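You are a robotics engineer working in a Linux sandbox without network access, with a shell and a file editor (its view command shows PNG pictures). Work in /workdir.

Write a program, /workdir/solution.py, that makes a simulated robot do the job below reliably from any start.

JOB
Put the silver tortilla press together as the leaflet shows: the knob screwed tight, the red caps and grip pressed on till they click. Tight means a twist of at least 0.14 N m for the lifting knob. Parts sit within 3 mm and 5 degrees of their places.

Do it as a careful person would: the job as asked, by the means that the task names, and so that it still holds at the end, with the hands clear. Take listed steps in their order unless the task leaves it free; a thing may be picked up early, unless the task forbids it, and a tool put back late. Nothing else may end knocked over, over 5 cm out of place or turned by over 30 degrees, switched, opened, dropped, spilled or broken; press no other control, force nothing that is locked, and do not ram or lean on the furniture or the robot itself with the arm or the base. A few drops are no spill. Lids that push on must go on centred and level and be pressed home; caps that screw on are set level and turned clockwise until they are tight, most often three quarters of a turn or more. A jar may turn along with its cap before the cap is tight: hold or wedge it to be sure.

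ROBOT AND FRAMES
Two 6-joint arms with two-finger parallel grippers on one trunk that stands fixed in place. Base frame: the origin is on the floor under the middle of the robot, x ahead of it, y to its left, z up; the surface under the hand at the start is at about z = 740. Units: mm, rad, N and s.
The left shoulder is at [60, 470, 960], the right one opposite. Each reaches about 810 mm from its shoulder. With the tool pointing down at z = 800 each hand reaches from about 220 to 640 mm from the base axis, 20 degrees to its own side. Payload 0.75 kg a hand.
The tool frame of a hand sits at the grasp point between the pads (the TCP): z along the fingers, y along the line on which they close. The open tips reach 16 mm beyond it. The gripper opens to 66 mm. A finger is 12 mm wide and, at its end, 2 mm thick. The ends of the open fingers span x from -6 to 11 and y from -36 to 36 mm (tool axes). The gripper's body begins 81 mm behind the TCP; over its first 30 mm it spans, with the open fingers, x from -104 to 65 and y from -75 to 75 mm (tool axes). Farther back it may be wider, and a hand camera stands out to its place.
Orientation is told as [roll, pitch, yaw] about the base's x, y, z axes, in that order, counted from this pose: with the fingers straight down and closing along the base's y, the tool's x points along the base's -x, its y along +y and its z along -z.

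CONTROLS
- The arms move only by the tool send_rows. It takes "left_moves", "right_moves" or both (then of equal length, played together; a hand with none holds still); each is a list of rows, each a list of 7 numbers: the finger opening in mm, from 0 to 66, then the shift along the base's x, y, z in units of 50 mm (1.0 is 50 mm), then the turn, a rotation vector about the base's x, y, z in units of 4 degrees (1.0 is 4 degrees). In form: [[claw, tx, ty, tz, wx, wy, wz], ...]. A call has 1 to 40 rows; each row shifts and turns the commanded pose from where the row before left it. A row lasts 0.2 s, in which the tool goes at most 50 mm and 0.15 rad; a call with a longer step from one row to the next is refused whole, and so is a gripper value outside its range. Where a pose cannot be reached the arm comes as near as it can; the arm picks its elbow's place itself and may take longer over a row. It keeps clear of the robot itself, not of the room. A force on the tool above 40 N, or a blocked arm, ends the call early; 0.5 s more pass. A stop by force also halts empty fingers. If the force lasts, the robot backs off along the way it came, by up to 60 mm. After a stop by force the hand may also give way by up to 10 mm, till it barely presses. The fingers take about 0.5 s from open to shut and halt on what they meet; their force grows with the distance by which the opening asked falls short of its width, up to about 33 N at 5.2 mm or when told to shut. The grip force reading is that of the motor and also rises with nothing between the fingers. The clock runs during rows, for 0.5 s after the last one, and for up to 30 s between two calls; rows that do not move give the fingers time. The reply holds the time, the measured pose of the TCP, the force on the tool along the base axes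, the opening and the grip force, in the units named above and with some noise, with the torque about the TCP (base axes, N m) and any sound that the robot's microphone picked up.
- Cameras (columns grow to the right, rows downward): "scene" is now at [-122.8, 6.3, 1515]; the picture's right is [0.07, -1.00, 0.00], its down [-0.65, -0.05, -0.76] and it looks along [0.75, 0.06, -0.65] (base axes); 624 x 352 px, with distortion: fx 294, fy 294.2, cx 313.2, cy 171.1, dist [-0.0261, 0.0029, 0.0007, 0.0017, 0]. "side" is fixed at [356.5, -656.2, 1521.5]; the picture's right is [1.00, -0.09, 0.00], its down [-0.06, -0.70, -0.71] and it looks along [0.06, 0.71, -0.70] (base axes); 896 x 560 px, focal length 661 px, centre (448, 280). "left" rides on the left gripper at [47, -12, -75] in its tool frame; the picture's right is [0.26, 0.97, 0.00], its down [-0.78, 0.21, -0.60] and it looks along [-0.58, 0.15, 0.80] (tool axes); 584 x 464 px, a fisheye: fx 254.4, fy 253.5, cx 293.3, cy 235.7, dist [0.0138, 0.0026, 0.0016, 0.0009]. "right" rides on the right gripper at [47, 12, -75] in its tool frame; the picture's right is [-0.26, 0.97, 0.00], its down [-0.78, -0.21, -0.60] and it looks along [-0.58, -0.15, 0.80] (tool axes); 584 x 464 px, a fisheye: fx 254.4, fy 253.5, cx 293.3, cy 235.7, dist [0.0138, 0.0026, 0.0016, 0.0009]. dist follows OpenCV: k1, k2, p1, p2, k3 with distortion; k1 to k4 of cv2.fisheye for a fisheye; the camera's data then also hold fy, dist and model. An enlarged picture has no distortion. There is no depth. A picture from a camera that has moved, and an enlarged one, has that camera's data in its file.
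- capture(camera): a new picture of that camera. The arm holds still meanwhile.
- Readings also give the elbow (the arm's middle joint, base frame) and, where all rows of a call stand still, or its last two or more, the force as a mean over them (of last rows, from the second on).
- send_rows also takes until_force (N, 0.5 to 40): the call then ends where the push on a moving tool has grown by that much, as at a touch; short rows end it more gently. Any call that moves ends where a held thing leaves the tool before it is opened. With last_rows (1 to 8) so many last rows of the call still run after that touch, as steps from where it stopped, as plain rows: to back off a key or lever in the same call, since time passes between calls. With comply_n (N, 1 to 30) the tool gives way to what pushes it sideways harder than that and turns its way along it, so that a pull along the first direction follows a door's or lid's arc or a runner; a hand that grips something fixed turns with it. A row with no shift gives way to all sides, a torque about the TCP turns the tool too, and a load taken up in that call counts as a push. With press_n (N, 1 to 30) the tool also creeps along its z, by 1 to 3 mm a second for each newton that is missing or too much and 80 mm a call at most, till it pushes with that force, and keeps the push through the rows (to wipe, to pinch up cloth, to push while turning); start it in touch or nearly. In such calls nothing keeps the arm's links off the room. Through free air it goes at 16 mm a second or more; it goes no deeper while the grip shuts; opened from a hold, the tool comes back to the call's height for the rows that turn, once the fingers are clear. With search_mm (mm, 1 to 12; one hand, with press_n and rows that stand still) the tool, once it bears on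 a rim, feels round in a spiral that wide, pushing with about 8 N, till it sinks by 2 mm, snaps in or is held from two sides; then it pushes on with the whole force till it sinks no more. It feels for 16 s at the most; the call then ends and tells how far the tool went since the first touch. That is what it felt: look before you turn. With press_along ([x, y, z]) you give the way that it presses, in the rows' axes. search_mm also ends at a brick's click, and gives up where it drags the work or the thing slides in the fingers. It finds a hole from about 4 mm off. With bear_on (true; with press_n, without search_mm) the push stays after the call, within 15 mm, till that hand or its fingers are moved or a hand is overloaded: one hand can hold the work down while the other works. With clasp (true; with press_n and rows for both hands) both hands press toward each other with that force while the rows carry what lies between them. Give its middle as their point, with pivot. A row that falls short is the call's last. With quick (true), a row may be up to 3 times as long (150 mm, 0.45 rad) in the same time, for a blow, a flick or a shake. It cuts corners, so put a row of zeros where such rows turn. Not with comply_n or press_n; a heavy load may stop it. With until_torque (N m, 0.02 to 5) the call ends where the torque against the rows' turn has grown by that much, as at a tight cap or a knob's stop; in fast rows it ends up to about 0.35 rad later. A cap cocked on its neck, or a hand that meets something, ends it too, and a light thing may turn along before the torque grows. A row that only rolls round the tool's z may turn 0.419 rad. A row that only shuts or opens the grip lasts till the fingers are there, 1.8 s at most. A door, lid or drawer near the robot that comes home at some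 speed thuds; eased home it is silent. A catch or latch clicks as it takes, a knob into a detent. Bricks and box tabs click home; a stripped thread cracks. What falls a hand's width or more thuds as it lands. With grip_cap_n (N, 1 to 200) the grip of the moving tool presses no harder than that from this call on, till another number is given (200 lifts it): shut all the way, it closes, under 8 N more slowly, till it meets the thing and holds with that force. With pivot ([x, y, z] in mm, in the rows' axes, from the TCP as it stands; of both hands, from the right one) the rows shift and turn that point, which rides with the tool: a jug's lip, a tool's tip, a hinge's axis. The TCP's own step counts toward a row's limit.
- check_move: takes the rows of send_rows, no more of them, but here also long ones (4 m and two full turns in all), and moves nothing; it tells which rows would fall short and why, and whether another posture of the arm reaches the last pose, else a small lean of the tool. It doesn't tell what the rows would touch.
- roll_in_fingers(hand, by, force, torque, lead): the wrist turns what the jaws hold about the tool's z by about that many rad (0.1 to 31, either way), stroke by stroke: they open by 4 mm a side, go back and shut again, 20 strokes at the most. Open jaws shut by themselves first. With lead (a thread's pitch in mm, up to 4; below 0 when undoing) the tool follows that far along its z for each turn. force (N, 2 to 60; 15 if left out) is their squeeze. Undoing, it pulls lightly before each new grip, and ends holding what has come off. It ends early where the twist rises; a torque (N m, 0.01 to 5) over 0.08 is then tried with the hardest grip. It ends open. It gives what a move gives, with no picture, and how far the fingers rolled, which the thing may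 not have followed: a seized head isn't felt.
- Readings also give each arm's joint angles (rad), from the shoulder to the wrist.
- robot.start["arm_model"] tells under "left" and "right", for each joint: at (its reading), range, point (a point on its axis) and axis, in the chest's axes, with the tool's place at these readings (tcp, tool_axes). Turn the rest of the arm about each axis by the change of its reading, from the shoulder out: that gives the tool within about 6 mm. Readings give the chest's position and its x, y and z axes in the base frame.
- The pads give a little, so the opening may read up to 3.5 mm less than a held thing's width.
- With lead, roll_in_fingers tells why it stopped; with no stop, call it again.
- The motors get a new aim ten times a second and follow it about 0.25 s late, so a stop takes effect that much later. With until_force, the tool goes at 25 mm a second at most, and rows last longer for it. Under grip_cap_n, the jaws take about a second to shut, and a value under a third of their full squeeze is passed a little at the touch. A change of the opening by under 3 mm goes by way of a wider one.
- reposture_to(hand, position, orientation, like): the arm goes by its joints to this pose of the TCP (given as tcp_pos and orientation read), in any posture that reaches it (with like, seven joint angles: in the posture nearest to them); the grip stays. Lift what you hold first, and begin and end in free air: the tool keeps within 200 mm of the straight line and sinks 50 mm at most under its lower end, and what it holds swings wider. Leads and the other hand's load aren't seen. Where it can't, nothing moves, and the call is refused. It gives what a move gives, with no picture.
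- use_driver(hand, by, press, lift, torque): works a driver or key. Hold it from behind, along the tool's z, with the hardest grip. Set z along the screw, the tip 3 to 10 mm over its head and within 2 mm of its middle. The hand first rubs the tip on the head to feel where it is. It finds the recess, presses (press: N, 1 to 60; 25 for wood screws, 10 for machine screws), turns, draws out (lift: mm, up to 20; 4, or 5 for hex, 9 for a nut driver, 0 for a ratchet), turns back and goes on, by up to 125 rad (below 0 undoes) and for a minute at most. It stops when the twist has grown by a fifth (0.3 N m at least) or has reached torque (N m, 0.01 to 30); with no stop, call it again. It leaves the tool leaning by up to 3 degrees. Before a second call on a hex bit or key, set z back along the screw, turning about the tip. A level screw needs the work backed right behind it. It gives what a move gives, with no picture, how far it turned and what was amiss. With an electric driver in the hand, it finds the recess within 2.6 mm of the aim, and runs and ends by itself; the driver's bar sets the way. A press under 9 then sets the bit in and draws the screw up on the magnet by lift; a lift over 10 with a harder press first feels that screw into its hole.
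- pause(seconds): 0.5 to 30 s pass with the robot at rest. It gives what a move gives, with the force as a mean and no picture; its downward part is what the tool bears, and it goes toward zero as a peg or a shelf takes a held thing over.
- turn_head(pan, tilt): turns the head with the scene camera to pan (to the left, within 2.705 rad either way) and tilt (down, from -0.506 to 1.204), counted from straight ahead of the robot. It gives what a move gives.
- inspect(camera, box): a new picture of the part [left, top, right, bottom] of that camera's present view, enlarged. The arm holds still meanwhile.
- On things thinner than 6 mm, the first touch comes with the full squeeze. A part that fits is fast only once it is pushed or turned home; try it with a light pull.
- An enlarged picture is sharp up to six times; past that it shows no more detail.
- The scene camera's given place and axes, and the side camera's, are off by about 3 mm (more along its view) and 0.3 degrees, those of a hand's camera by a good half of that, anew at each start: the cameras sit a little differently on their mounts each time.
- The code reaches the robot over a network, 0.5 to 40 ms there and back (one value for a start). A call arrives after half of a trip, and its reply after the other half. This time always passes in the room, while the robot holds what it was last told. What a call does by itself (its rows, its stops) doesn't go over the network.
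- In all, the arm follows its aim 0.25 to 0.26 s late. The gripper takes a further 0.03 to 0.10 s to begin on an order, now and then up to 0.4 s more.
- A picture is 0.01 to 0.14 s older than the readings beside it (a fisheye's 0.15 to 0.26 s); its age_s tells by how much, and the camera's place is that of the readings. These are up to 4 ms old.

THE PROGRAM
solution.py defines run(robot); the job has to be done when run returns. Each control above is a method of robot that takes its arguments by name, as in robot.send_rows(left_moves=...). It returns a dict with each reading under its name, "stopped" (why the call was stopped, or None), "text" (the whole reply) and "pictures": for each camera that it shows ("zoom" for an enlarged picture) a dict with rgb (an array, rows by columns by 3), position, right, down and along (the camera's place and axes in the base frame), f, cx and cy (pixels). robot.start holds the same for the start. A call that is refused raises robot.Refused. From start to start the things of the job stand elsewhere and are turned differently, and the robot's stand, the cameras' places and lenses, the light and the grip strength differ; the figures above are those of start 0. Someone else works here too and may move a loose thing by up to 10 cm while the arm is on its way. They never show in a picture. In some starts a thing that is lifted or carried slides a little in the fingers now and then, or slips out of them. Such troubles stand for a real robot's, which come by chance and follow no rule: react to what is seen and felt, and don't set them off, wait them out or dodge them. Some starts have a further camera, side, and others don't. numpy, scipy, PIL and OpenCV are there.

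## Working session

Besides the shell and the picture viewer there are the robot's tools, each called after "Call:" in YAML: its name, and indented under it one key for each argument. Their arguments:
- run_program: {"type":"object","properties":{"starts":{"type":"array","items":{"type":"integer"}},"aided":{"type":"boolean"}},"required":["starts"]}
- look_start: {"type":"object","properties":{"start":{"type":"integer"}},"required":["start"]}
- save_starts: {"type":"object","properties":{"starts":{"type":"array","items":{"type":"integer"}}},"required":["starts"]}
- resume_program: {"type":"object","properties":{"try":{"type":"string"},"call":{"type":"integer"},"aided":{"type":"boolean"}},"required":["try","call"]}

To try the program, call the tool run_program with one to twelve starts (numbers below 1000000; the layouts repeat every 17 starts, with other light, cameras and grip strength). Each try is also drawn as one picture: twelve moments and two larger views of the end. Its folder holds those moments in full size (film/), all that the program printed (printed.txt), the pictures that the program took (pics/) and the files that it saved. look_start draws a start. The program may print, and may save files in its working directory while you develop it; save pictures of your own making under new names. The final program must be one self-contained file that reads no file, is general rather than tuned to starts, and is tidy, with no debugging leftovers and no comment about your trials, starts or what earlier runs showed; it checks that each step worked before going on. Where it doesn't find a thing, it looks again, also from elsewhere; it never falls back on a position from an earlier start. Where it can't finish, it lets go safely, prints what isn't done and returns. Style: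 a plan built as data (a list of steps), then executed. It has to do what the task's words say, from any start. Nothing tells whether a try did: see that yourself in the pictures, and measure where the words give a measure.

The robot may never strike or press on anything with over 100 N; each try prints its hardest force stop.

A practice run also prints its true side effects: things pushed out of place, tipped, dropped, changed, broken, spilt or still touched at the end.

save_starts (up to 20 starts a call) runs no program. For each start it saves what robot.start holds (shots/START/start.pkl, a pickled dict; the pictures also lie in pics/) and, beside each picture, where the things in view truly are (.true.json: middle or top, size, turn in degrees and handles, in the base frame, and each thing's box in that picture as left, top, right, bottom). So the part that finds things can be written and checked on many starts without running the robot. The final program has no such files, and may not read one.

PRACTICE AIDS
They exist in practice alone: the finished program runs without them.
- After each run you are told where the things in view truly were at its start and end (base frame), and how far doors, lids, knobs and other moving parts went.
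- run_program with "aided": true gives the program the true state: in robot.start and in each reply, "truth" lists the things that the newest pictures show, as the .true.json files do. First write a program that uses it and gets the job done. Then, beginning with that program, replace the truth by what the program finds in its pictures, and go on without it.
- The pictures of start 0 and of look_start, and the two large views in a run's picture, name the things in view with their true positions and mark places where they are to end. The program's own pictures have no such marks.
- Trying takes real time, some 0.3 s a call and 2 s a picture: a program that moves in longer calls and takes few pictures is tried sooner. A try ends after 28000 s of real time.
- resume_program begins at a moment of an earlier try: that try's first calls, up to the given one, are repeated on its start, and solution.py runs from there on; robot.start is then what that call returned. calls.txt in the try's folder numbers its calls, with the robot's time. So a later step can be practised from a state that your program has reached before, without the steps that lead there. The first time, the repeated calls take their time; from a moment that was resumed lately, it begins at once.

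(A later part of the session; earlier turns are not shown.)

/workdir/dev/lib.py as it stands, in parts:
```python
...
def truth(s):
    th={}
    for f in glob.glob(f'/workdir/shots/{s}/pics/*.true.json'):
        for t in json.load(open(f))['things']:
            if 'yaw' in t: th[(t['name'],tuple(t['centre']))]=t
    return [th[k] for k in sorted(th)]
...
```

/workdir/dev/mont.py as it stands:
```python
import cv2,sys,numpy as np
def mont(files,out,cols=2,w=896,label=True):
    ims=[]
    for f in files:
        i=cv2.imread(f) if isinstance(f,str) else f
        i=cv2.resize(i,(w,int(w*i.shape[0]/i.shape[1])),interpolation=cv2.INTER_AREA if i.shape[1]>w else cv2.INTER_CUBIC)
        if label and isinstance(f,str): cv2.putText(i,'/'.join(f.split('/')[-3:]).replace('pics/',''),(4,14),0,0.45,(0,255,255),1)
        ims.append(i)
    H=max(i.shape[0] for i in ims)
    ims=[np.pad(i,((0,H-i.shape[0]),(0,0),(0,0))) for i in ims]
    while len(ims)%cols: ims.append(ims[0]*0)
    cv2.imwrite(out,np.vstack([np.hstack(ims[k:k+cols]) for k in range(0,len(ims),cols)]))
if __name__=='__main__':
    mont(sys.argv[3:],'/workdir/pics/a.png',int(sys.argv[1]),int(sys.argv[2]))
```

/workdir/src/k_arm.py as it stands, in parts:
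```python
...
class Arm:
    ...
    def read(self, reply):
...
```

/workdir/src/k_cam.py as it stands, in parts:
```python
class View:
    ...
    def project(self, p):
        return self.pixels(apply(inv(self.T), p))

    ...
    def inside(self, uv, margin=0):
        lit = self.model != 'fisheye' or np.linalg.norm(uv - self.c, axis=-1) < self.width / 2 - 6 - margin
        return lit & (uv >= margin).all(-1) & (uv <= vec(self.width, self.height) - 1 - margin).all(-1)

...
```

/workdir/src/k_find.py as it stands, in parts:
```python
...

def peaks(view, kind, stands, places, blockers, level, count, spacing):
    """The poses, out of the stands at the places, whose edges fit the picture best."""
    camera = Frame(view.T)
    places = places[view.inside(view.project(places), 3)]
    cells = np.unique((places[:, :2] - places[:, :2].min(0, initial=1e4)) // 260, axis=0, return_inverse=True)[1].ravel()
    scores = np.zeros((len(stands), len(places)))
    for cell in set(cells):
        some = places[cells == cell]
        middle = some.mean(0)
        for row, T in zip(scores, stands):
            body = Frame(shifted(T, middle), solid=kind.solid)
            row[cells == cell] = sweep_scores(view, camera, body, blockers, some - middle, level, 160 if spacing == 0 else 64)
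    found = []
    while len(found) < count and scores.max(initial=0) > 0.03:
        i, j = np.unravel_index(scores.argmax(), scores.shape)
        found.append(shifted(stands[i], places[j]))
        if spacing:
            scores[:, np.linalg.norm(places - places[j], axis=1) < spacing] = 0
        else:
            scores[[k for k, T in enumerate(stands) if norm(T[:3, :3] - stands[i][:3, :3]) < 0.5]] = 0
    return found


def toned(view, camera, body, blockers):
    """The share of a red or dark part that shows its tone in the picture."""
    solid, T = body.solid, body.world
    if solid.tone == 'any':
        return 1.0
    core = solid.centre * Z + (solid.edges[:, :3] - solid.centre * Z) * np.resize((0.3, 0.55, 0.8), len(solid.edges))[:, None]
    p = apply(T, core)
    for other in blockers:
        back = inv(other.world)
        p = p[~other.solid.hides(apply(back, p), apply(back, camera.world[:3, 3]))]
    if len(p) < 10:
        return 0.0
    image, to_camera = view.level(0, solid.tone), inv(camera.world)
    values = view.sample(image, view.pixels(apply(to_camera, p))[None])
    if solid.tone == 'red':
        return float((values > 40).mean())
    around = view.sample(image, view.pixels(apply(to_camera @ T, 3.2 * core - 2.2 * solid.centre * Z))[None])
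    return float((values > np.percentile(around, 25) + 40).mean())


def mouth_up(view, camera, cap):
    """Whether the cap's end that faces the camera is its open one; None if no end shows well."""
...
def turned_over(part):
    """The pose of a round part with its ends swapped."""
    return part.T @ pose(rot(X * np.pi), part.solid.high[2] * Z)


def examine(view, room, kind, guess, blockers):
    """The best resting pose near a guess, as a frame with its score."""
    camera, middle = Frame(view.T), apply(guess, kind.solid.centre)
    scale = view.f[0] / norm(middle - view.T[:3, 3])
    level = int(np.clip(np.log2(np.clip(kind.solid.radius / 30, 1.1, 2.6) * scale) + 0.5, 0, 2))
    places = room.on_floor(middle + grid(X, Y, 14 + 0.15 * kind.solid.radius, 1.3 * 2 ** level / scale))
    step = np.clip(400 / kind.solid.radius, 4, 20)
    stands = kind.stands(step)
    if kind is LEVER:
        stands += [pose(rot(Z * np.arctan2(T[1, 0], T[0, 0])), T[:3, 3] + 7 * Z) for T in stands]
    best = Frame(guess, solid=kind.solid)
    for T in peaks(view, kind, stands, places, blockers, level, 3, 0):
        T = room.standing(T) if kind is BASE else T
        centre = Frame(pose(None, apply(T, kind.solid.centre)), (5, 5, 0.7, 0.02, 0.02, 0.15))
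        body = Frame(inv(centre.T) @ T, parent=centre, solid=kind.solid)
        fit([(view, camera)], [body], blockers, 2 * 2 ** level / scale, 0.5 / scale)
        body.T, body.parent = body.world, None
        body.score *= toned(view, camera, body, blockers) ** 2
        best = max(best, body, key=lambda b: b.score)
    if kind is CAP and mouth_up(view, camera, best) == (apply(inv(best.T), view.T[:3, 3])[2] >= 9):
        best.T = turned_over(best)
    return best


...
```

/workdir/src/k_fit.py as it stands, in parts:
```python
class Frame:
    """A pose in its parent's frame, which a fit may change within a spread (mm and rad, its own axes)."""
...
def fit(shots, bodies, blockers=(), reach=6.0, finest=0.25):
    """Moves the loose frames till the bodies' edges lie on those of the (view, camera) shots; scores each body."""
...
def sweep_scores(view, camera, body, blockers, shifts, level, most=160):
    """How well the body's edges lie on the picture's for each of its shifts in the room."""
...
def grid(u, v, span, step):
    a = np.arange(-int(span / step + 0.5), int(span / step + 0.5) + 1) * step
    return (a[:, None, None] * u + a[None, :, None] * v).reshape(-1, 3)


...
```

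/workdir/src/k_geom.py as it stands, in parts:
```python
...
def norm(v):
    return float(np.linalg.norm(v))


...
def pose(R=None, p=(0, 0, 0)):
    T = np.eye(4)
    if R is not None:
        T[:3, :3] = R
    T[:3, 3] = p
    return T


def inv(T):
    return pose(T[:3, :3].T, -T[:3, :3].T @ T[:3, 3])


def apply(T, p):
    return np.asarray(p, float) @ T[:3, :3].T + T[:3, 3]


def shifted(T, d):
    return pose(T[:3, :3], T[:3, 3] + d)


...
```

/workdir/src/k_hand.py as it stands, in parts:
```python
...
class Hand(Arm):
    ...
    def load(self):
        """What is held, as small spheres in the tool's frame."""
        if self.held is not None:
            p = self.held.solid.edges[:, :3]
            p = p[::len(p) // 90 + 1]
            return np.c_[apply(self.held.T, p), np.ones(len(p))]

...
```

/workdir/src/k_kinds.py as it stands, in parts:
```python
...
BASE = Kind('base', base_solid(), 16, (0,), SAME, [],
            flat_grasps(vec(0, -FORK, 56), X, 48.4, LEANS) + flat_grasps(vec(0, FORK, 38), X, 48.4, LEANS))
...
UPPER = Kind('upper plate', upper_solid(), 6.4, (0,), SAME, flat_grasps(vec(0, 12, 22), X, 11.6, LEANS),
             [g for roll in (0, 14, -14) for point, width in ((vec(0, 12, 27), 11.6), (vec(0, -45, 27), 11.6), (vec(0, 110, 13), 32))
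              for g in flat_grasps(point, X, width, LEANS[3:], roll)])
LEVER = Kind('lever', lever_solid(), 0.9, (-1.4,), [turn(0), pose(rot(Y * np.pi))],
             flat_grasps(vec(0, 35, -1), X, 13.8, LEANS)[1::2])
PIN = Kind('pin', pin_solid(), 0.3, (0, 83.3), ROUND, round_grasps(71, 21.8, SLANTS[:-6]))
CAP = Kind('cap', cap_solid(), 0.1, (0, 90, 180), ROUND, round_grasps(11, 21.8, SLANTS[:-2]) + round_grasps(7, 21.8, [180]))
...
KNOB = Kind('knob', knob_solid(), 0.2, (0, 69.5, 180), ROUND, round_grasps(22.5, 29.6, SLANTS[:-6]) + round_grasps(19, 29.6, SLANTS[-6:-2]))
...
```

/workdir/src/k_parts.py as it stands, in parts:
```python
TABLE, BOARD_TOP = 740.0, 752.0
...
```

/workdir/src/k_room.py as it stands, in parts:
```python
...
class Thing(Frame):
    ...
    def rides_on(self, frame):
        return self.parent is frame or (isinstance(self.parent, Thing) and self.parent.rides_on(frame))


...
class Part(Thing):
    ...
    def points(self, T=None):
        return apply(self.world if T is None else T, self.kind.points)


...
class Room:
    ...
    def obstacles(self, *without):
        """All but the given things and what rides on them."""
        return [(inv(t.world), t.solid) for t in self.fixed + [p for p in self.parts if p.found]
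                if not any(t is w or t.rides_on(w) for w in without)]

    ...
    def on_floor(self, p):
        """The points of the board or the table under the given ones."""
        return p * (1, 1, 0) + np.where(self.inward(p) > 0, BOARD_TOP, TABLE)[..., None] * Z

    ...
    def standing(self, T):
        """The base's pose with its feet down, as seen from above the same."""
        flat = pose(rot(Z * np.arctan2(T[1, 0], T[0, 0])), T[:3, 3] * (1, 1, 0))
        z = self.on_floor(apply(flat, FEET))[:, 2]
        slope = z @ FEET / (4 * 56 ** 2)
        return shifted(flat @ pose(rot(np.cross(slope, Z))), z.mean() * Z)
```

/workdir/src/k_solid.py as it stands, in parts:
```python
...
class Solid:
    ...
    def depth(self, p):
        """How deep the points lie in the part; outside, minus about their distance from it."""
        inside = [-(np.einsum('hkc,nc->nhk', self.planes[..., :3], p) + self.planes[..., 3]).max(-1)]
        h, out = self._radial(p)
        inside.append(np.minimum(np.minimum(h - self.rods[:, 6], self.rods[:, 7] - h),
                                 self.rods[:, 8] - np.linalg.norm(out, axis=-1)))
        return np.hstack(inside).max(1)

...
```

View /workdir/start0/pics/000_side.png

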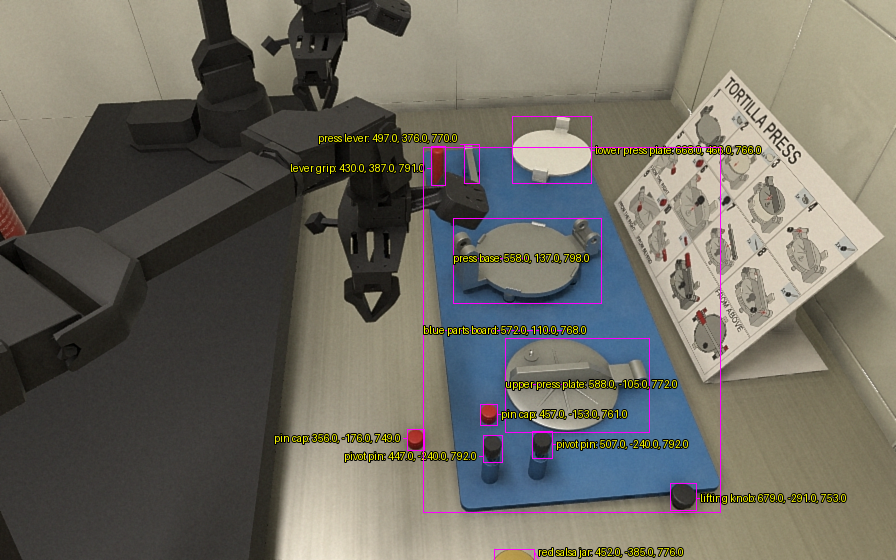

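```bash
cd /workdir; python3 dev/mont.py 2 936 runs/037_start19/pics/005_scene.png runs/037_start21/pics/005_scene.png runs/037_start25/pics/005_scene.png runs/037_start30/pics/005_scene.png; python3 - <<'E'
import os; os.environ['MODS']='k_geom k_cam'
exec(open('/workdir/dev/lib.py').read())
for s in range(17):
    T=truth(s); b=[t for t in T if t['name']=='blue parts board'][0]
    o=[]
    for t in T:
        n={'press base':'B','lower press plate':'lo','upper press plate':'up','press lever':'lv','pivot pin':'pin','lever grip':'gr','pin cap':'cap','lifting knob':'kn','blue parts board':'BD'}.get(t['name'])
        if n and n!='pin': o.append(f"{n}({t['centre'][0]:.0f},{t['centre'][1]:.0f}"+(f",y{t['yaw']:.0f}" if n in('B','lo','up','lv','BD') or t.get('tilt',0)>5 else '')+(f",t{t['tilt']:.0f}" if t.get('tilt',0)>3 else '')+')')
    print(s,' '.join(o))
E
```

```text
0 BD(572,110,y-90) gr(430,387) kn(679,-291) lo(668,466,y-115) cap(356,-176) cap(457,-153) B(558,137,y-74) lv(497,376,y-180,t90) up(588,-105,y-90)
1 BD(572,160,y-90) gr(370,168) kn(385,42) lo(640,357,y-176) cap(385,-120) cap(541,-270) B(572,160,y-90) lv(497,426,y-180,t90) up(588,-55,y-90)
2 BD(572,160,y-90) gr(624,295) kn(347,116) lo(627,462,y-81) cap(447,-266,y-147,t180) cap(481,-24) B(572,160,y-90) lv(497,426,y-180,t90) up(639,-44,y-94)Traceback (most recent call last):
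  File "<stdin>", line 4, in <module>
IndexError: list index out of range
```

View /workdir/pics/a.png

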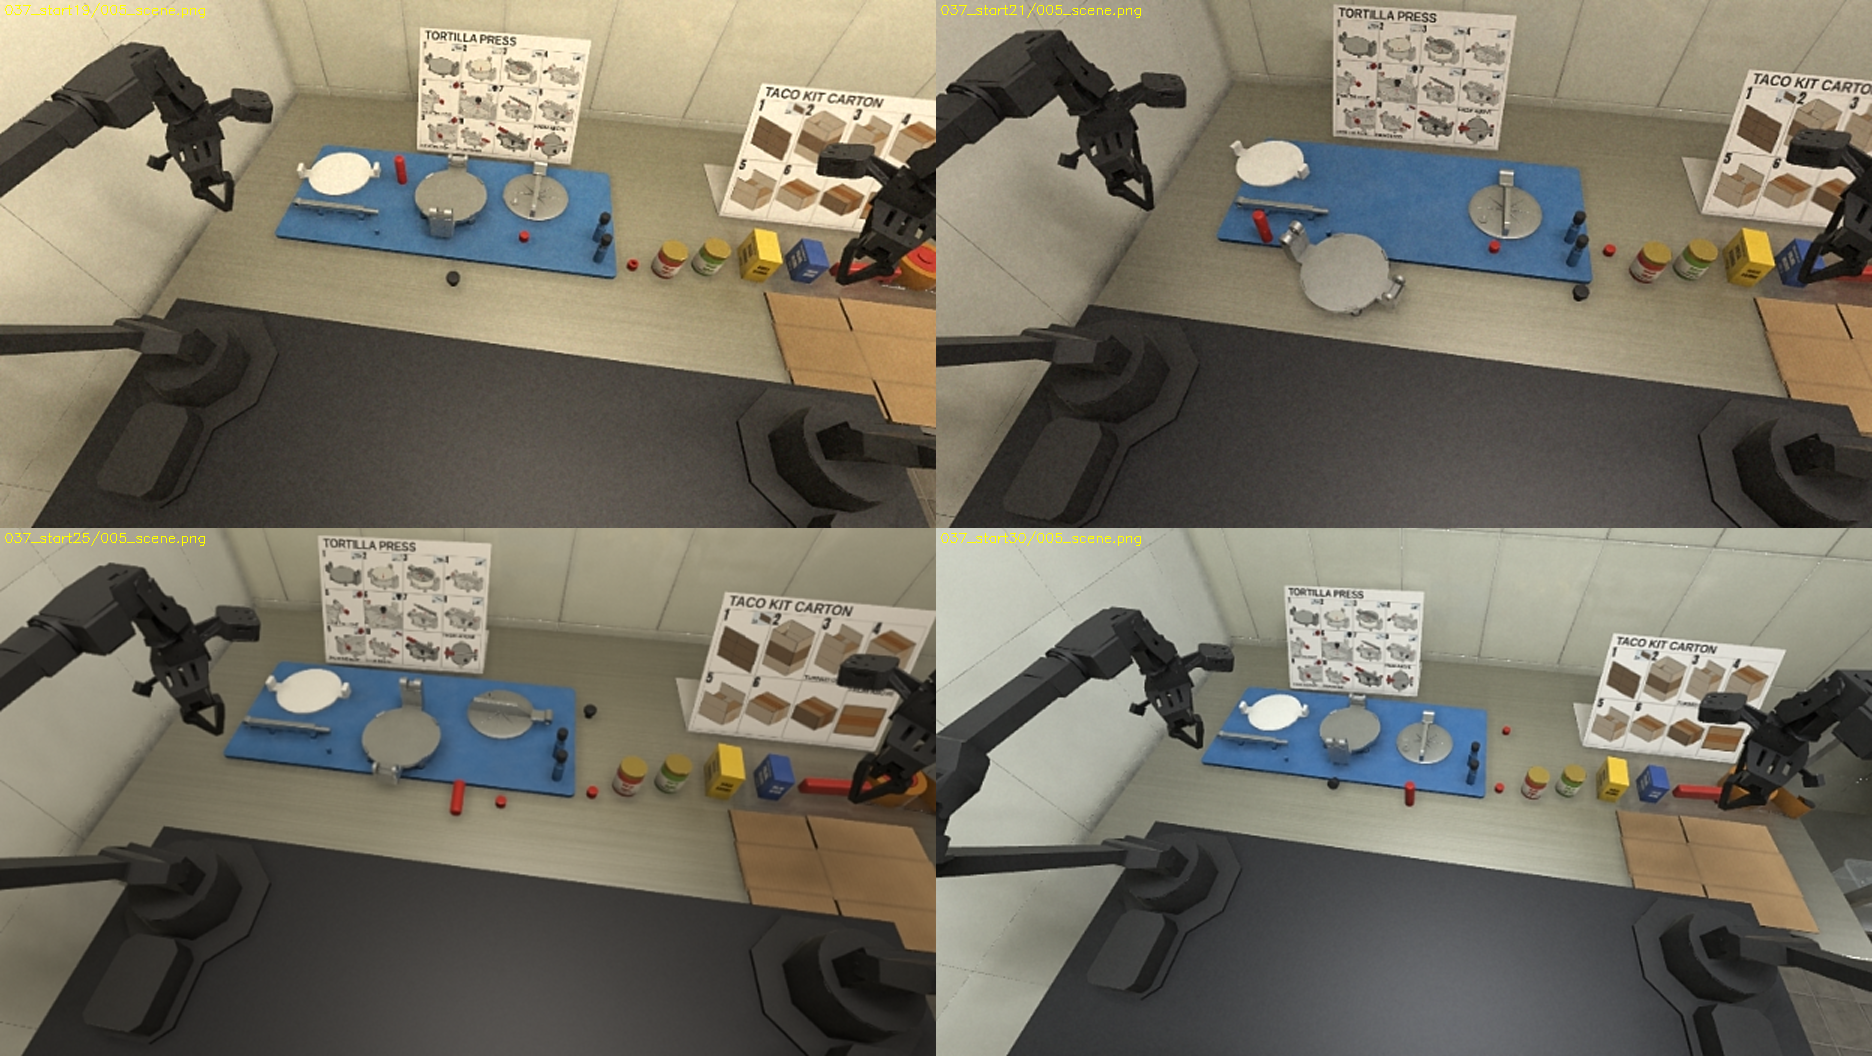

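```bash
cd /workdir; for f in 12 13 16 19 21 24 25 27 28 29; do echo "#### e$f"; cat dev/e$f.py; done | cut -c1-260
```

```text
#### e12
def main(robot):
    room,L,R,P=restore(robot,STATE); base=P['base'][0]; base.T[:3,3]=(344,28,746)
    t=P['lower'][0]; h,G,S=choose([L],t,base.world@SEAT['lower'],Z*55); pick(h,t,G)
    goal=lambda dz: base.world@pose(None,(0,0,dz))@SEAT[t.name]@S
    witness(R,apply(base.world,(70,0,30)),vec(0,-1,1),[aim(h,goal(d)) for d in(0,55)])
    h.go(h.posture(aim(h,goal(55)))); look([L,R],[t,base],6,'over')
    h.slide(aim(h,goal(10)),10,within=1); look([L,R],[t,base],2.5,'close'); print('err',six(inv(goal(0))@t.world))
    h.slide(aim(h,goal(7)),5,within=0.8); h.slide(aim(h,goal(-4)),3,touching=True); st(h,'down')
    release(h,base); look([L,R],[t,base],3,'after',spread={t:(3,.03)}); print('lower',six(t.T)); h.go(h.home)
    t=max(P['cap'],key=lambda t:t.world[0,3]); g=pose(None,(290,-300,740))
    h,G,S=choose([R],t,g,Z*45); pick(h,t,G); put(h,t,g,S)
    save_state(room,L,R)
    t=P['upper'][0]; h,G,S=choose([R],t,base.world@SEAT['upper'],Z*55); k=KINDS['upper']; h.claw=40
    h.go(h.posture(back(t.world@G,50))); look([h],[t],8,'pre')
    h.slide(back(t.world@G,22),within=1.5); look([h],[t],3,'near')
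    h.slide(t.world@G,10,within=1); h.grip(0); t.attach(h.tool,inv(G)); h.held=t
    h.slide(shifted(h.now,vec(-100,-10,0)),12); st(h,'dragged')
    h.slide(shifted(h.now,Z*100),12,within=4); st(h,'lifted'); look([h],[t],6,'held')
    witness(L,apply(base.world,(0,110,50)),vec(0.6,0.2,1),[aim(h,goal(d)) for d in(0,55)])
    h.go(h.posture(aim(h,goal(65)))); look([L,R],[t,base],6,'over',still=P['lower'])
    h.slide(aim(h,goal(32)),10,within=1); look([L,R],[t,base],2.5,'close',still=P['lower']); print('err',six(inv(goal(0))@t.world))
    save_state(room,L,R)
#### e13
import time
def main(robot):
    room,L,R,P=restore(robot,STATE); base=P['base'][0]; t=P['upper'][0]; h=R
    goal=lambda dz: base.world@pose(None,(0,0,dz))@SEAT[t.name]
    t0=time.process_time(); look([L,R],[t,base],25,'close',still=P['lower']); print('err',six(inv(goal(0))@t.world),time.process_time()-t0)
    for dz in (28,25):
        h.slide(aim(h,goal(dz)),5,within=0.6)
        look([L,R],[t,base],3,'down',still=P['lower']); print('err',six(inv(goal(0))@t.world))
    h.slide(aim(h,goal(25)),5,within=0.6)
    h.slide(aim(h,goal(12)),3,touching=True); st(h,'half')
    look([L,R],[t,base],4,'down',still=P['lower']); print('err',six(inv(goal(0))@t.world))
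    h.slide(aim(h,goal(-8)),3,touching=True); st(h,'down')
    look([L,R],[t,base],4,'down',still=P['lower']); print('err',six(inv(goal(0))@t.world))
    release(h,base); look([L,R],[t,base],3,'after',spread={t:(3,.03)}); print('upper',six(t.T)); h.go(h.home); L.go(L.home)
    save_state(room,L,R)
#### e16
def axle(base,low=True): return base.world@pose(rot(Y*-np.pi/2),(0,FORK,HINGE_Z) if low else (0,-FORK,PIVOT_Z))
def main(robot):
    room,L,R,P=restore(robot,STATE); base=P['base'][0]; t=P['pin'][0]
    goal=lambda d: axle(base)@pose(None,(0,0,24.2-60+d))
    h,S=fetch([L,R],t,goal(0),axle(base)[:3,2]*75)
    e=lambda: six(inv(goal(0)@S)@t.world).round(1)
    h.go(h.posture(aim(h,goal(78)@S))); look([h],[t,base],15,'over',still=P['lower']+P['upper']); print(e())
    h.slide(aim(h,goal(64)@S),5,within=0.8,point=t.T[:3,3]); look([h],[t,base],3,'near',still=P['lower']+P['upper']); print(e())
    print(six(S)); save_state(room,L,R)
#### e19
def main(robot):
    room,L,R,P=restore(robot,STATE); base=P['base'][0]; pin=P['pin'][0]; up=P['upper'][0]; h=R; t=R.held
    goal=lambda d: axle(base)@pose(rot(X*np.pi),(0,0,-24.5-d)); S=np.eye(4)
    e=lambda: six(inv(goal(0)@S)@t.world).round(1)
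    obs=room.obstacles(L.tool,R.tool,pin)
    c=[(v[0],i,v[1]) for i in range(21) if (v:=holds(L,pin,pin.world,i,[],38,obs,False))]; _,i,S2=min(c,key=lambda x:x[0]); print(i)
    take(L,pin,S2@KINDS['pin'].grasps[i]); st(L,'holds')
    look([L,R],[t,base],3,'near',still=P['lower']+P['upper']+[pin]); print(e())
    save_state(room,L,R)
    h.slide(aim(h,goal(14)@S),5,within=0.8,point=t.T[:3,3])
    h.slide(aim(h,goal(5)@S),2,touching=True); print(e(),h.force,said(h))
    a=goal(0)[:3,2]; l0=L.now[:3,3]
    for k in range(12):
        r=both_rows(L,R,a*2.5,-a*2.5,2); print(k,e()[:3],'L',round((L.now[:3,3]-l0)@a,1),'F',round(L.force@a,1),round(R.force@a,1),r['stopped'] or '',said(h))
        if r['stopped'] or 'click' in r['text']: break
    look([L,R],[t,base],4,'in',still=P['lower']+[up]); print('   ',e())
#### e21
def main(robot):
    room,L,R,P=restore(robot,STATE); base=P['base'][0]; pin=P['pin'][0]; up=P['upper'][0]; h=R; t=R.held
    goal=lambda d: axle(base)@pose(rot(X*np.pi),(0,0,-24.5-d)); S=np.eye(4)
    e=lambda: six(inv(goal(0)@S)@t.world).round(1)
    h.slide(aim(h,goal(14)@S),5,within=0.8,point=t.T[:3,3])
    h.slide(aim(h,goal(1)@S),2,touching=True); print(e(),h.force,said(h))
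    a=goal(0)[:3,2]; l0=L.now[:3,3]
    for f in range(3,31,3):
        r=squeeze(R,L,a,f); print(f,e()[:3],'L',(L.now[:3,3]-l0).round(1),'F',round(L.force@a,1),round(R.force@a,1),r['stopped'] or '',said(h))
        if r['stopped'] or 'snap' in r['text']: print({k:v for k,v in r.items() if 'snap' in str(v) and k!='text'}); break
    squeeze(R,L,a,0)
    L.grip(36); release(R,base); L.slide(back(L.now,45)); look([L,R],[t,base],4,'in',still=P['lower']+[up]); print('   ',e())
    t.attach(base,inv(base.world)@goal(0)); L.go(L.home); R.go(R.home)
    save_state(room,L,R)
    t=P['knob'][0]; KINDS['knob'].only=[0]
    goal=lambda d: up.world@pose(None,STUD+Z*d)
    h,S=fetch([L,R],t,goal(0),Z*25)
    e=lambda: six(inv(goal(0)@S)@t.world).round(1)
    h.go(h.posture(aim(h,goal(30)@S))); look([h],[t,base],20,'over',still=P['lower']+[up]); print(e())
    h.slide(aim(h,goal(17)@S),5,within=0.8,point=t.T[:3,3]); look([h],[t,base],3,'near',still=P['lower']+[up]); print(e(),six(S))
    save_state(room,L,R)
#### e24
def main(robot):
    room,L,R,P=restore(robot,STATE); base=P['base'][0]; up=P['upper'][0]
    t=P['knob'][0]; h=L; S=turn(-105)
    goal=lambda d: up.world@pose(None,STUD+Z*d)
    e=lambda: six(inv(goal(0))@t.world).round(1)
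    h.slide(aim(h,goal(14)@S),5,within=0.8,point=t.T[:3,3])
    h.slide(aim(h,goal(3.5)@S),2,touching=True); print(e(),h.force,said(h),h.q)
    sg=h.chain.sign
    def roll(to,**o):
        n=int(abs(to-h.aim[5])/0.14)+1; aims=[np.r_[h.aim[:5],v] for v in np.linspace(h.aim[5],to,n+1)[1:]]
        r=h.send(h.rows(aims),**o); h.aim=aims[-1]
        if r['stopped']: h.rest()
        return r['stopped']
    h.grip(0,grip_cap_n=15)
    for k in range(6):
        while sg*h.aim[5]<2.59:
            s=roll(sg*min(2.6,sg*h.aim[5]+1.75),until_torque=0.15); print(k,round(h.q[5],2),e()[:3],'M',round(h.torque@h.now[:3,2],3),h.force,h.width,s or '',said(h))
            if s: break
        look([h],[t,up],4,'on',still=P['lower']+[base],spread={t:(2,2,3,.02,.02,.02),up:(3,.03)}); print(e())
        if s: break
        h.grip(40); roll(-2.6*sg); h.grip(0)
    for k in range(6):
        s=roll(h.aim[5]+sg*0.04); print(round(h.q[5],3),'M',round(h.torque@h.now[:3,2],3),said(h))
        if abs(h.torque@h.now[:3,2])>0.24: break
    release(h,up); look([h],[t,up],8,'on',still=P['lower']+[base],spread={t:(3,.03),up:(3,.03)}); print(six(t.T),six(up.T))
    h.grip(40,grip_cap_n=200); h.go(h.home); save_state(room,L,R)
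#### e25
def main(robot):
    room,L,R,P=restore(robot,STATE); base=P['base'][0]; up=P['upper'][0]
    t=P['knob'][0]; h=L; sg=h.chain.sign; t.T=pose(None,STUD+Z); h.tool.T=np.eye(4)
    def roll(to,step=0.14,**o):
        n=int(abs(to-h.aim[5])/step)+1; aims=[np.r_[h.aim[:5],v] for v in np.linspace(h.aim[5],to,n+1)[1:]]
        r=h.send(h.rows(aims),**o); h.aim=aims[-1]
        if r['stopped']: h.rest()
        return r['stopped']
    h.claw=46; G=KINDS['knob'].grasps[0]
    q=h.posture(back(t.world@G,15)); q[5]=0.54*sg; h.go(q); Ps=[]
    for r in (0.54,-2.6):
        roll(r*sg); look([h],[up],15,'c',still=P['lower']+[base,t],spread={up:(2,2,.3,.005,.005,.02)}); Ps.append(h.T@inv(h.now)@t.world); print(six(Ps[-1]),six(h.tool.T))
    p=np.mean([apply(T,Z*22.5) for T in Ps],0); a=unit(Ps[0][:3,2]+Ps[1][:3,2])
    T=pose(tool_frame(-a,h.T[:3,1]),p+a*11); h.tool.T=np.eye(4); h.slide(T,5,within=0.6,point=Z*11)
    h.grip(0,grip_cap_n=15)
    for k in range(3):
        while sg*h.aim[5]<2.59:
            s=roll(sg*min(2.6,sg*h.aim[5]+1.05),until_torque=0.12); print(k,round(h.q[5],2),(h.T[:3,3]-T[:3,3]).round(1),'M',round(h.torque@h.now[:3,2],3),h.force,h.width,s or '',said(h))
            if s: break
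        if s: break
        h.grip(40); roll(-2.6*sg); h.grip(0)
    for k in range(12):
        s=roll(h.aim[5]+sg*0.03); print(round(h.q[5],3),round(h.aim[5],3),'M',round(h.torque@h.now[:3,2],3),said(h))
        if abs(h.torque@h.now[:3,2])>0.24: break
    h.grip(44); h.slide(back(h.now,45)); look([h],[t,up],12,'on',still=P['lower']+[base],spread={t:(3,.03),up:(3,.03)}); print(six(t.T),six(up.T))
    h.grip(40,grip_cap_n=200); h.go(h.home); save_state(room,L,R)
#### e27
def main(robot):
    room,L,R,P=restore(robot,STATE); base=P['base'][0]; up=P['upper'][0]
    KINDS['lever'].grasps=[grasp(vec(0,35,-1),lean(a,Y),-X) for a in (0,15,-15,30,-30)]
    t=P['lever'][0]; h,S=fetch([L,R],t,base.world@SEAT['lever'],Z*35)
    e=lambda: six(inv(base.world@SEAT['lever'])@t.world@inv(S)).round(1)
    goal=lambda dx,dz,roll: base.world@SEAT['lever']@pose(rot(Y*np.radians(-roll)),(dx,0,dz))@S
    s=1
    h.go(h.posture(aim(h,goal(0,45,0)))); look([h],[t,base],20,'over',still=P['lower']+[up]); print(e(),six(S),six(t.T))
    pt=lambda: t.T[:3,3]
    h.slide(aim(h,goal(4*s,31,18*s)),5,within=0.8,point=pt()); look([h],[t,base],4,'near',still=P['lower']+[up]); print(e())
    save_state(room,L,R)
    h.slide(aim(h,goal(4*s,29,18*s)),5,within=0.8,point=pt()); print(e())
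    for dx,dz,roll in((4,21,18),(-4,18.5,18),(-2.5,13,0),(0,6,0),(0,-3,0)):
        h.slide(aim(h,goal(dx*s,dz,roll*s)),2.5,touching=True); print(e(),h.force)
        look([h],[t,base],4,'down',still=P['lower']+[up]); print('   ',e())
    release(h,base); look([h],[t,base],12,'after',spread={t:(3,.03)},still=P['lower']+[up]); print(e())
    save_state(room,L,R)
#### e28
def main(robot):
    global VERB; VERB=0
    room,L,R,P=restore(robot,STATE); base=P['base'][0]; up=P['upper'][0]; t=P['lever'][0]; h=L
    e=lambda: six(inv(base.world@SEAT['lever'])@t.world).round(1)
    pt=lambda: t.T[:3,3]
    see=lambda r=4: look([h],[t,base],r,'',still=P['lower']+[up])
    for s,ox,oz in ((1,0,0),(-1,0,0),(1,1.5,2),(-1,-1.5,2),(1,-1.5,-2),(-1,1.5,-2)):
        goal=lambda dx,dz,roll: base.world@SEAT['lever']@pose(rot(Y*np.radians(-roll*s)),(dx*s+ox,0,dz+oz))
        h.slide(aim(h,goal(4,34,7)),5,within=1.5,point=pt()); see(6)
        h.slide(aim(h,goal(4,29,7)),5,within=0.8,point=pt()); print('--',s,ox,oz,e())
        h.slide(aim(h,goal(4,21,7)),2.5,touching=True)
        h.slide(aim(h,goal(-6,17,7)),2,touching=True); a=e()[:3]
        h.slide(aim(h,goal(-4,12,5)),2,touching=True); b=e()[:3]; f=h.force; see(); print(a,b,f,e())
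        if e()[2]<20:
            h.slide(aim(h,goal(0,5,0)),2.5,touching=True);  h.slide(aim(h,goal(0,-3-oz,0)),2.5,touching=True); see(); print('   in',e(),h.force)
            if (s,ox)==(-1,1.5): break
        h.slide(aim(h,goal(0,33,0)),4,touching=True)
    release(h,base); look([h],[t,base],12,'after',spread={t:(3,.03)},still=P['lower']+[up]); print(e())
    save_state(room,L,R)
#### e29
def main(robot):
    room,L,R,P=restore(robot,STATE); base=P['base'][0]; up=P['upper'][0]; lev=P['lever'][0]; lev.T=SEAT['lever'].copy()
    t=P['pin'][1]; ax=lambda: axle(base,False); still=P['lower']+[up,lev]
    goal=lambda d: ax()@pose(None,(0,0,24.2-60+d))
    h,S=fetch([L,R],t,goal(0),ax()[:3,2]*75)
    e=lambda: six(inv(goal(0)@S)@t.world).round(1)
    h.go(h.posture(aim(h,goal(78)@S))); look([h],[t,base],15,'over',still=still); print(e())
    h.slide(aim(h,goal(65)@S),5,within=0.8,point=t.T[:3,3]); look([h],[t,base],3,'near',still=still); print(e())
    save_state(room,L,R)
    h.slide(aim(h,goal(63)@S),5,within=0.8,point=t.T[:3,3])
    for d in(50,40,25,10,-2):
        h.slide(aim(h,goal(d)@S),2.5,touching=True); print(d,e(),h.force,said(h))
    look([h],[t,base],4,'in',still=still); print('   ',e())
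    release(h,base); look([h],[t,base],4,'after',spread={t:(.5,.5,3,.01,.01,.01)},still=still); print(e())
    pin=t; h.go(h.home)
    save_state(room,L,R)
    t=min(P['cap'],key=lambda t:t.world[1,3])
    goal=lambda d: ax()@pose(rot(X*np.pi),(0,0,-24.5-d))
    h,S=fetch([L,R],t,goal(0),goal(0)[:3,2]*25); o=h.other
    h.go(h.posture(aim(h,goal(28)@S)))
    obs=room.obstacles(L.tool,R.tool,pin)
    c=[(v[0],i,v[1]) for i in range(21) if (v:=holds(o,pin,pin.world,i,[],38,obs,False))]; _,i,S2=min(c,key=lambda x:x[0]); print(i)
    take(o,pin,S2@KINDS['pin'].grasps[i]); st(o,'holds')
    look([L,R],[t,base],20,'over',still=still+[pin]); print(e())
    h.slide(aim(h,goal(16)@S),5,within=0.8,point=t.T[:3,3]); look([L,R],[t,base],3,'near',still=still+[pin]); print(e())
    h.slide(aim(h,goal(14)@S),5,within=0.8,point=t.T[:3,3])
    h.slide(aim(h,goal(1)@S),2,touching=True); print(e(),h.force,said(h))
    a=goal(0)[:3,2]
    for f in range(3,31,3):
        r=squeeze(h,o,a,f)
        if r['stopped'] or r.get('heard'): break
    print(f,e()[:3],r['stopped'],r.get('heard'))
    squeeze(h,o,a,0)
    o.grip(36); release(h,base); o.slide(back(o.now,45))
    t.attach(base,inv(base.world)@goal(0)); L.go(L.home); R.go(R.home)
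    save_state(room,L,R)
```

```bash
cd /workdir
python3 - <<'E'
import re
s=open('/workdir/src/k_find.py').read()
a=s.index('def peaks('); b=s.index('def toned(')
s=s[:a]+'''def riding(body, riders):
    """Copies of the parts that ride on a part, placed on a trial frame of it."""
    return [Frame(T, parent=body, solid=solid) for T, solid in riders]


def peaks(view, kind, stands, places, blockers, riders, level, count, spacing):
    """The poses, out of the stands at the places, whose edges fit the picture best; each with its score."""
    camera = Frame(view.T)
    places = places[view.inside(view.project(places), 3)]
    cells = np.unique((places[:, :2] - places[:, :2].min(0, initial=1e4)) // 260, axis=0, return_inverse=True)[1].ravel()
    scores = np.zeros((len(stands), len(places)))
    for cell in set(cells):
        some = places[cells == cell]
        middle = some.mean(0)
        for row, T in zip(scores, stands):
            body = Frame(shifted(T, middle), solid=kind.solid)
            row[cells == cell] = sweep_scores(view, camera, body, blockers + riding(body, riders), some - middle, level,
                                              64 if spacing else 160)
    found = []
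    while len(found) < count and scores.max(initial=0) > 0.03:
        i, j = np.unravel_index(scores.argmax(), scores.shape)
        found.append((scores[i, j], shifted(stands[i], places[j])))
        if spacing:
            scores[:, np.linalg.norm(places - places[j], axis=1) < spacing] = 0
        else:
            scores[[k for k, T in enumerate(stands) if norm(T[:3, :3] - stands[i][:3, :3]) < 0.5]] = 0
    return found


'''+s[b:]
a=s.index('def examine(')
s=s[:a]+'''def examine(view, room, part, guess):
    """The part's best resting pose near a guess, as a frame with its score."""
    kind, camera, middle = part.kind, Frame(view.T), apply(guess, part.solid.centre)
    others = [p for p in room.parts if p.found and p is not part and not p.rides_on(part)]
    blockers, riders = others + [room.sockets], room.riders(part)
    scale = view.f[0] / norm(middle - view.T[:3, 3])
    level = int(np.clip(np.log2(np.clip(kind.solid.radius / 30, 1.1, 2.6) * scale) + 0.5, 0, 2))
    places = room.on_floor(middle + grid(X, Y, 14 + 0.15 * kind.solid.radius, 1.3 * 2 ** level / scale))
    stands = kind.stands(np.clip(400 / kind.solid.radius, 4, 20))
    starts = [T for _, T in peaks(view, kind, stands, places, blockers, riders, level, 3, 0)]
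    starts += [T for _, T in peaks(view, kind, [guess], places * (1, 1, 0) - middle * (1, 1, 0), [], [], level, 0, 0)]
    best = Frame(guess, solid=kind.solid)
    for T in starts:
        T = room.standing(T) if kind is BASE else T
        centre = Frame(pose(None, apply(T, kind.solid.centre)), (5, 5, 0.7, 0.02, 0.02, 0.15))
        body = Frame(inv(centre.T) @ T, parent=centre, solid=kind.solid)
        fit([(view, camera)], [body], blockers + riding(body, riders), 2 * 2 ** level / scale, 0.5 / scale)
        body.T, body.parent = body.world, None
        buried = max([(p.solid.depth(apply(inv(p.world), part.points(body.T))) > -1).mean() for p in others] + [0])
        body.score *= toned(view, camera, body, blockers) ** 2 * (buried < 0.2)
        best = max(best, body, key=lambda b: b.score)
    if kind is CAP and mouth_up(view, camera, best) == (apply(inv(best.T), view.T[:3, 3])[2] >= 9):
        best.T = turned_over(best)
    return best


def candidates(views, room, part):
    """Where in wide pictures the part may be, likeliest first."""
    kind, found = part.kind, []
    stands = kind.stands({LEVER: 6, PIN: 15, BASE: 20, UPPER: 20}.get(kind, 30), (0,) if kind in (CAP, KNOB) else None)
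    for view in views:
        scale = view.f[0] / max(view.T[2, 3] - TABLE, 100) / 1.25
        level = int(np.clip(np.log2(2.5 * scale) + 0.5, 0, 2))
        places = room.places(1.3 * 2 ** level / scale)
        places = places[view.inside(view.project(places), 3)]
        for back, solid in room.obstacles(part):
            places = places[solid.depth(apply(back, places + 9 * Z)) < -4]
        found += peaks(view, kind, stands, places, [], room.riders(part), level, 4, 24 + 0.3 * kind.solid.radius)
    return [T for _, T in sorted(found, key=lambda x: -x[0])[:6]]
'''
open('/workdir/src/k_find.py','w').write(s)
E
grep -n "def stands" -A10 src/k_kinds.py | head -3; python3 dev/mont.py 2 936 runs/037_start19/pics/008_zoom.png runs/037_start19/pics/009_zoom.png runs/037_start19/pics/011_zoom.png runs/037_start30/pics/009_zoom.png
```

```text
36:    def stands(self, step, tilts=None):
37-        """Its resting poses about the origin, a step in degrees apart."""
38-        found = []
```

View /workdir/pics/a.png

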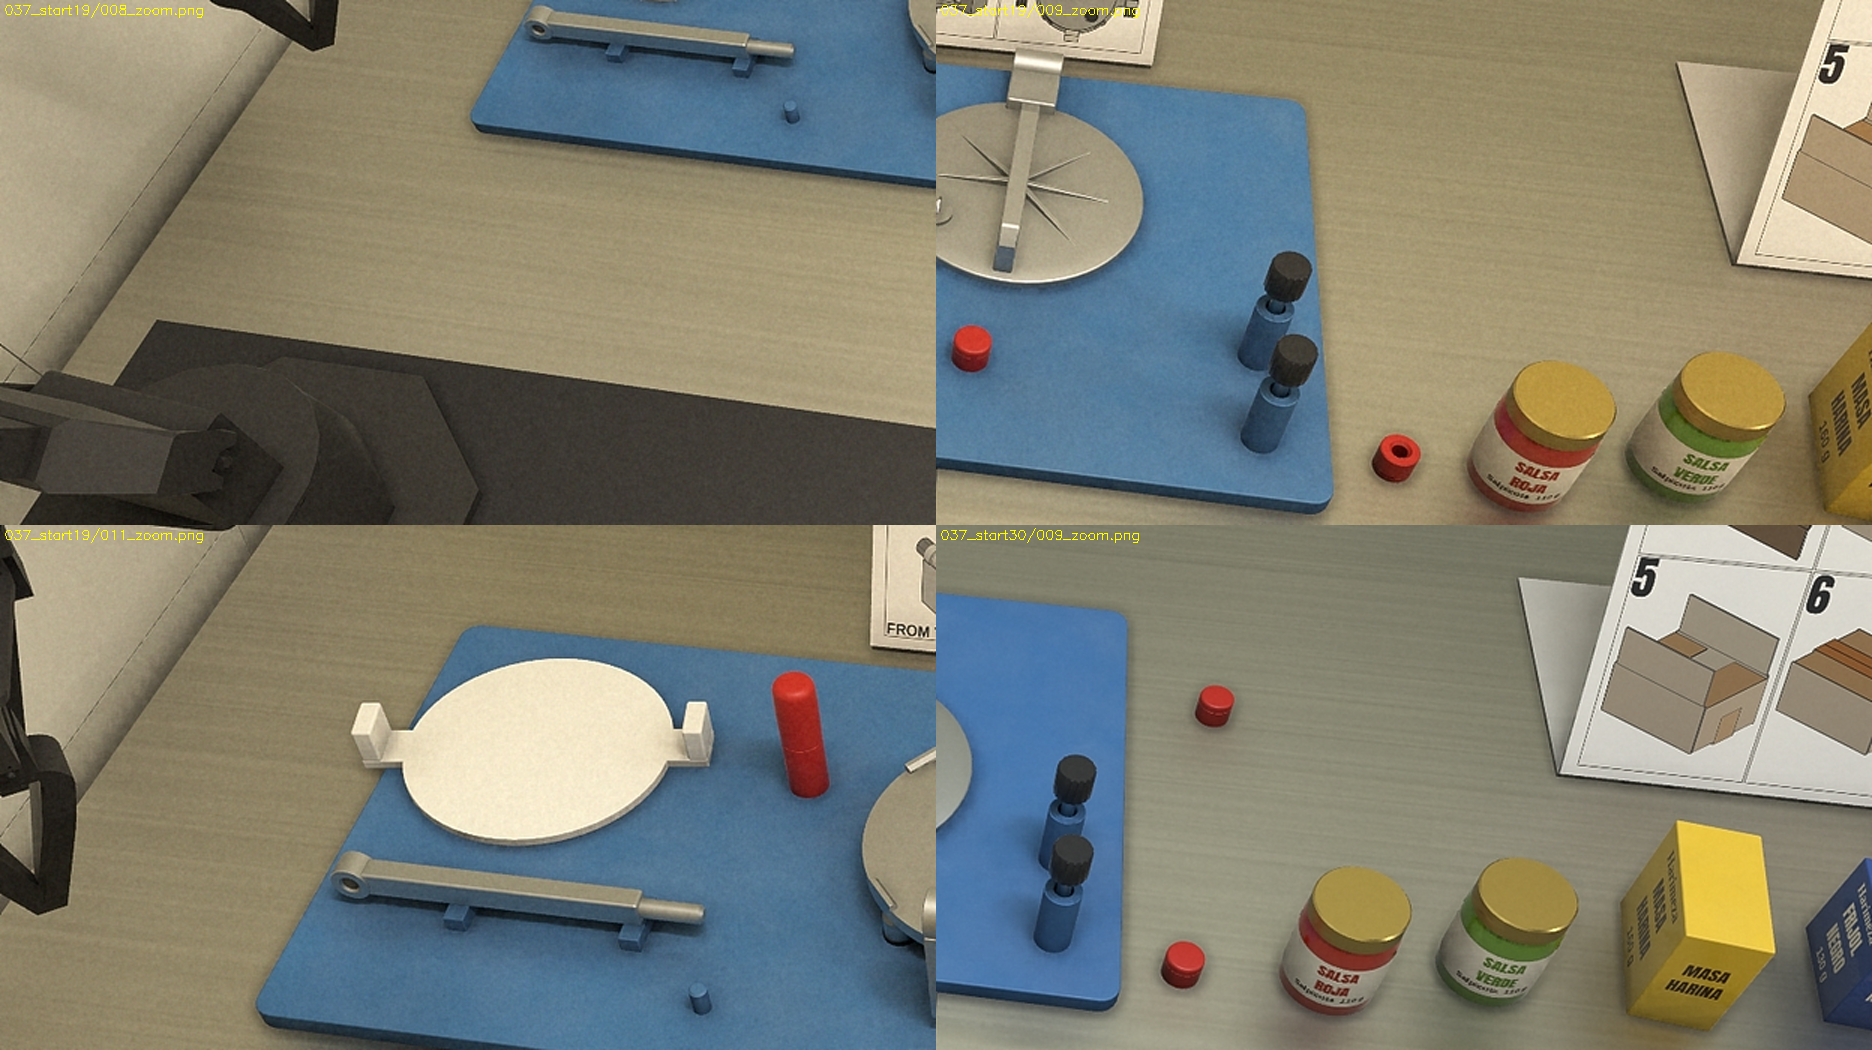

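```bash
cd /workdir; sed -n '/^def examine/,$p' src/k_find.py | head -60; python3 - <<'E'
import pickle
for s in (19,21,30):
    for t in pickle.load(open(f'/workdir/runs/037_start{s}/truth.pkl','rb')):
        if any(k in t['name'] for k in('jar','pin','lever','board','leaf','carton','box','bag','masa')): print(s,t['name'],t.get('centre'),t.get('size'),t.get('yaw'),t.get('tilt'))
E
```

```text
def examine(view, room, part, guess):
    """The part's best resting pose near a guess, as a frame with its score."""
    kind, camera, middle = part.kind, Frame(view.T), apply(guess, part.solid.centre)
    others = [p for p in room.parts if p.found and p is not part and not p.rides_on(part)]
    blockers, riders = others + [room.sockets], room.riders(part)
    scale = view.f[0] / norm(middle - view.T[:3, 3])
    level = int(np.clip(np.log2(np.clip(kind.solid.radius / 30, 1.1, 2.6) * scale) + 0.5, 0, 2))
    places = room.on_floor(middle + grid(X, Y, 14 + 0.15 * kind.solid.radius, 1.3 * 2 ** level / scale))
    stands = kind.stands(np.clip(400 / kind.solid.radius, 4, 20))
    starts = [T for _, T in peaks(view, kind, stands, places, blockers, riders, level, 3, 0)]
    starts += [T for _, T in peaks(view, kind, [guess], places * (1, 1, 0) - middle * (1, 1, 0), [], [], level, 0, 0)]
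    best = Frame(guess, solid=kind.solid)
    for T in starts:
        T = room.standing(T) if kind is BASE else T
        centre = Frame(pose(None, apply(T, kind.solid.centre)), (5, 5, 0.7, 0.02, 0.02, 0.15))
        body = Frame(inv(centre.T) @ T, parent=centre, solid=kind.solid)
        fit([(view, camera)], [body], blockers + riding(body, riders), 2 * 2 ** level / scale, 0.5 / scale)
        body.T, body.parent = body.world, None
        buried = max([(p.solid.depth(apply(inv(p.world), part.points(body.T))) > -1).mean() for p in others] + [0])
        body.score *= toned(view, camera, body, blockers) ** 2 * (buried < 0.2)
        best = max(best, body, key=lambda b: b.score)
    if kind is CAP and mouth_up(view, camera, best) == (apply(inv(best.T), view.T[:3, 3])[2] >= 9):
        best.T = turned_over(best)
    return best


def candidates(views, room, part):
    """Where in wide pictures the part may be, likeliest first."""
    kind, found = part.kind, []
    stands = kind.stands({LEVER: 6, PIN: 15, BASE: 20, UPPER: 20}.get(kind, 30), (0,) if kind in (CAP, KNOB) else None)
    for view in views:
        scale = view.f[0] / max(view.T[2, 3] - TABLE, 100) / 1.25
        level = int(np.clip(np.log2(2.5 * scale) + 0.5, 0, 2))
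        places = room.places(1.3 * 2 ** level / scale)
        places = places[view.inside(view.project(places), 3)]
        for back, solid in room.obstacles(part):
            places = places[solid.depth(apply(back, places + 9 * Z)) < -4]
        found += peaks(view, kind, stands, places, [], room.riders(part), level, 4, 24 + 0.3 * kind.solid.radius)
    return [T for _, T in sorted(found, key=lambda x: -x[0])[:6]]
19 press lever [497.0, 426.0, 770.0] [16.0, 22.0, 211.0] 180.0 90
19 pivot pin [447.0, -190.0, 792.0] [22.0, 22.0, 80.0] -90.0 180
19 pivot pin [507.0, -190.0, 792.0] [22.0, 22.0, 80.0] -90.0 180
19 pin cap [447.0, -266.0, 749.0] [22.0, 22.0, 18.0] -148.0 180
19 pin cap [481.0, -24.0, 761.0] [22.0, 22.0, 18.0] -51.0 0
19 lever grip [624.0, 295.0, 791.0] [25.0, 25.0, 78.0] 78.0 0
19 green salsa jar [472.0, -425.0, 776.0] [54.0, 54.0, 72.0] -98.0 0
19 brown carton left wall [297.0, -615.0, 748.0] None None None
19 brown carton left bottom flap [212.0, -615.0, 748.0] None None None
19 red salsa jar [452.0, -335.0, 776.0] [54.0, 54.0, 72.0] -100.0 0
19 brown carton left top flap [382.0, -615.0, 748.0] None None None
19 masa flour box [492.0, -530.0, 777.0] [85.0, 45.0, 75.0] -7.0 0
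21 press lever [497.0, 376.0, 770.0] [16.0, 22.0, 211.0] 180.0 90
21 pivot pin [447.0, -240.0, 792.0] [22.0, 22.0, 80.0] -90.0 180
21 pivot pin [507.0, -240.0, 792.0] [22.0, 22.0, 80.0] -90.0 180
21 pin cap [494.0, -322.0, 749.0] [22.0, 22.0, 18.0] -168.0 0
21 pin cap [459.0, -84.0, 761.0] [22.0, 22.0, 18.0] -70.0 0
21 lever grip [420.0, 387.0, 791.0] [25.0, 25.0, 78.0] -102.0 0
21 red salsa jar [452.0, -385.0, 776.0] [54.0, 54.0, 72.0] -100.0 0
21 green salsa jar [472.0, -475.0, 776.0] [54.0, 54.0, 72.0] -98.0 0
21 brown carton left wall [297.0, -665.0, 748.0] None None None
21 masa flour box [492.0, -580.0, 777.0] [85.0, 45.0, 75.0] -7.0 0
21 brown carton left bottom flap [212.0, -665.0, 748.0] None None None
21 brown carton left top flap [382.0, -665.0, 748.0] None None None
30 press lever [500.0, 539.0, 770.0] [16.0, 22.0, 211.0] 180.0 90
30 pivot pin [449.0, -77.0, 792.0] [22.0, 22.0, 80.0] -90.0 180
30 pivot pin [509.0, -77.0, 792.0] [22.0, 22.0, 80.0] -90.0 180
30 pin cap [659.0, -174.0, 749.0] [22.0, 22.0, 18.0] -132.0 0
30 pin cap [444.0, -152.0, 749.0] [22.0, 22.0, 18.0] -39.0 0
30 lever grip [370.0, 72.0, 779.0] [25.0, 25.0, 78.0] 91.0 0
30 brown carton left wall [297.0, -515.0, 748.0] None None None
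30 brown carton left bottom flap [212.0, -515.0, 748.0] None None None
30 brown carton front bottom flap [208.0, -545.0, 742.0] None None None
30 brown carton left top flap [382.0, -515.0, 748.0] None None None
30 brown carton front top flap [386.0, -545.0, 742.0] None None None
30 masa flour box [492.0, -430.0, 777.0] [85.0, 45.0, 75.0] -7.0 0
```

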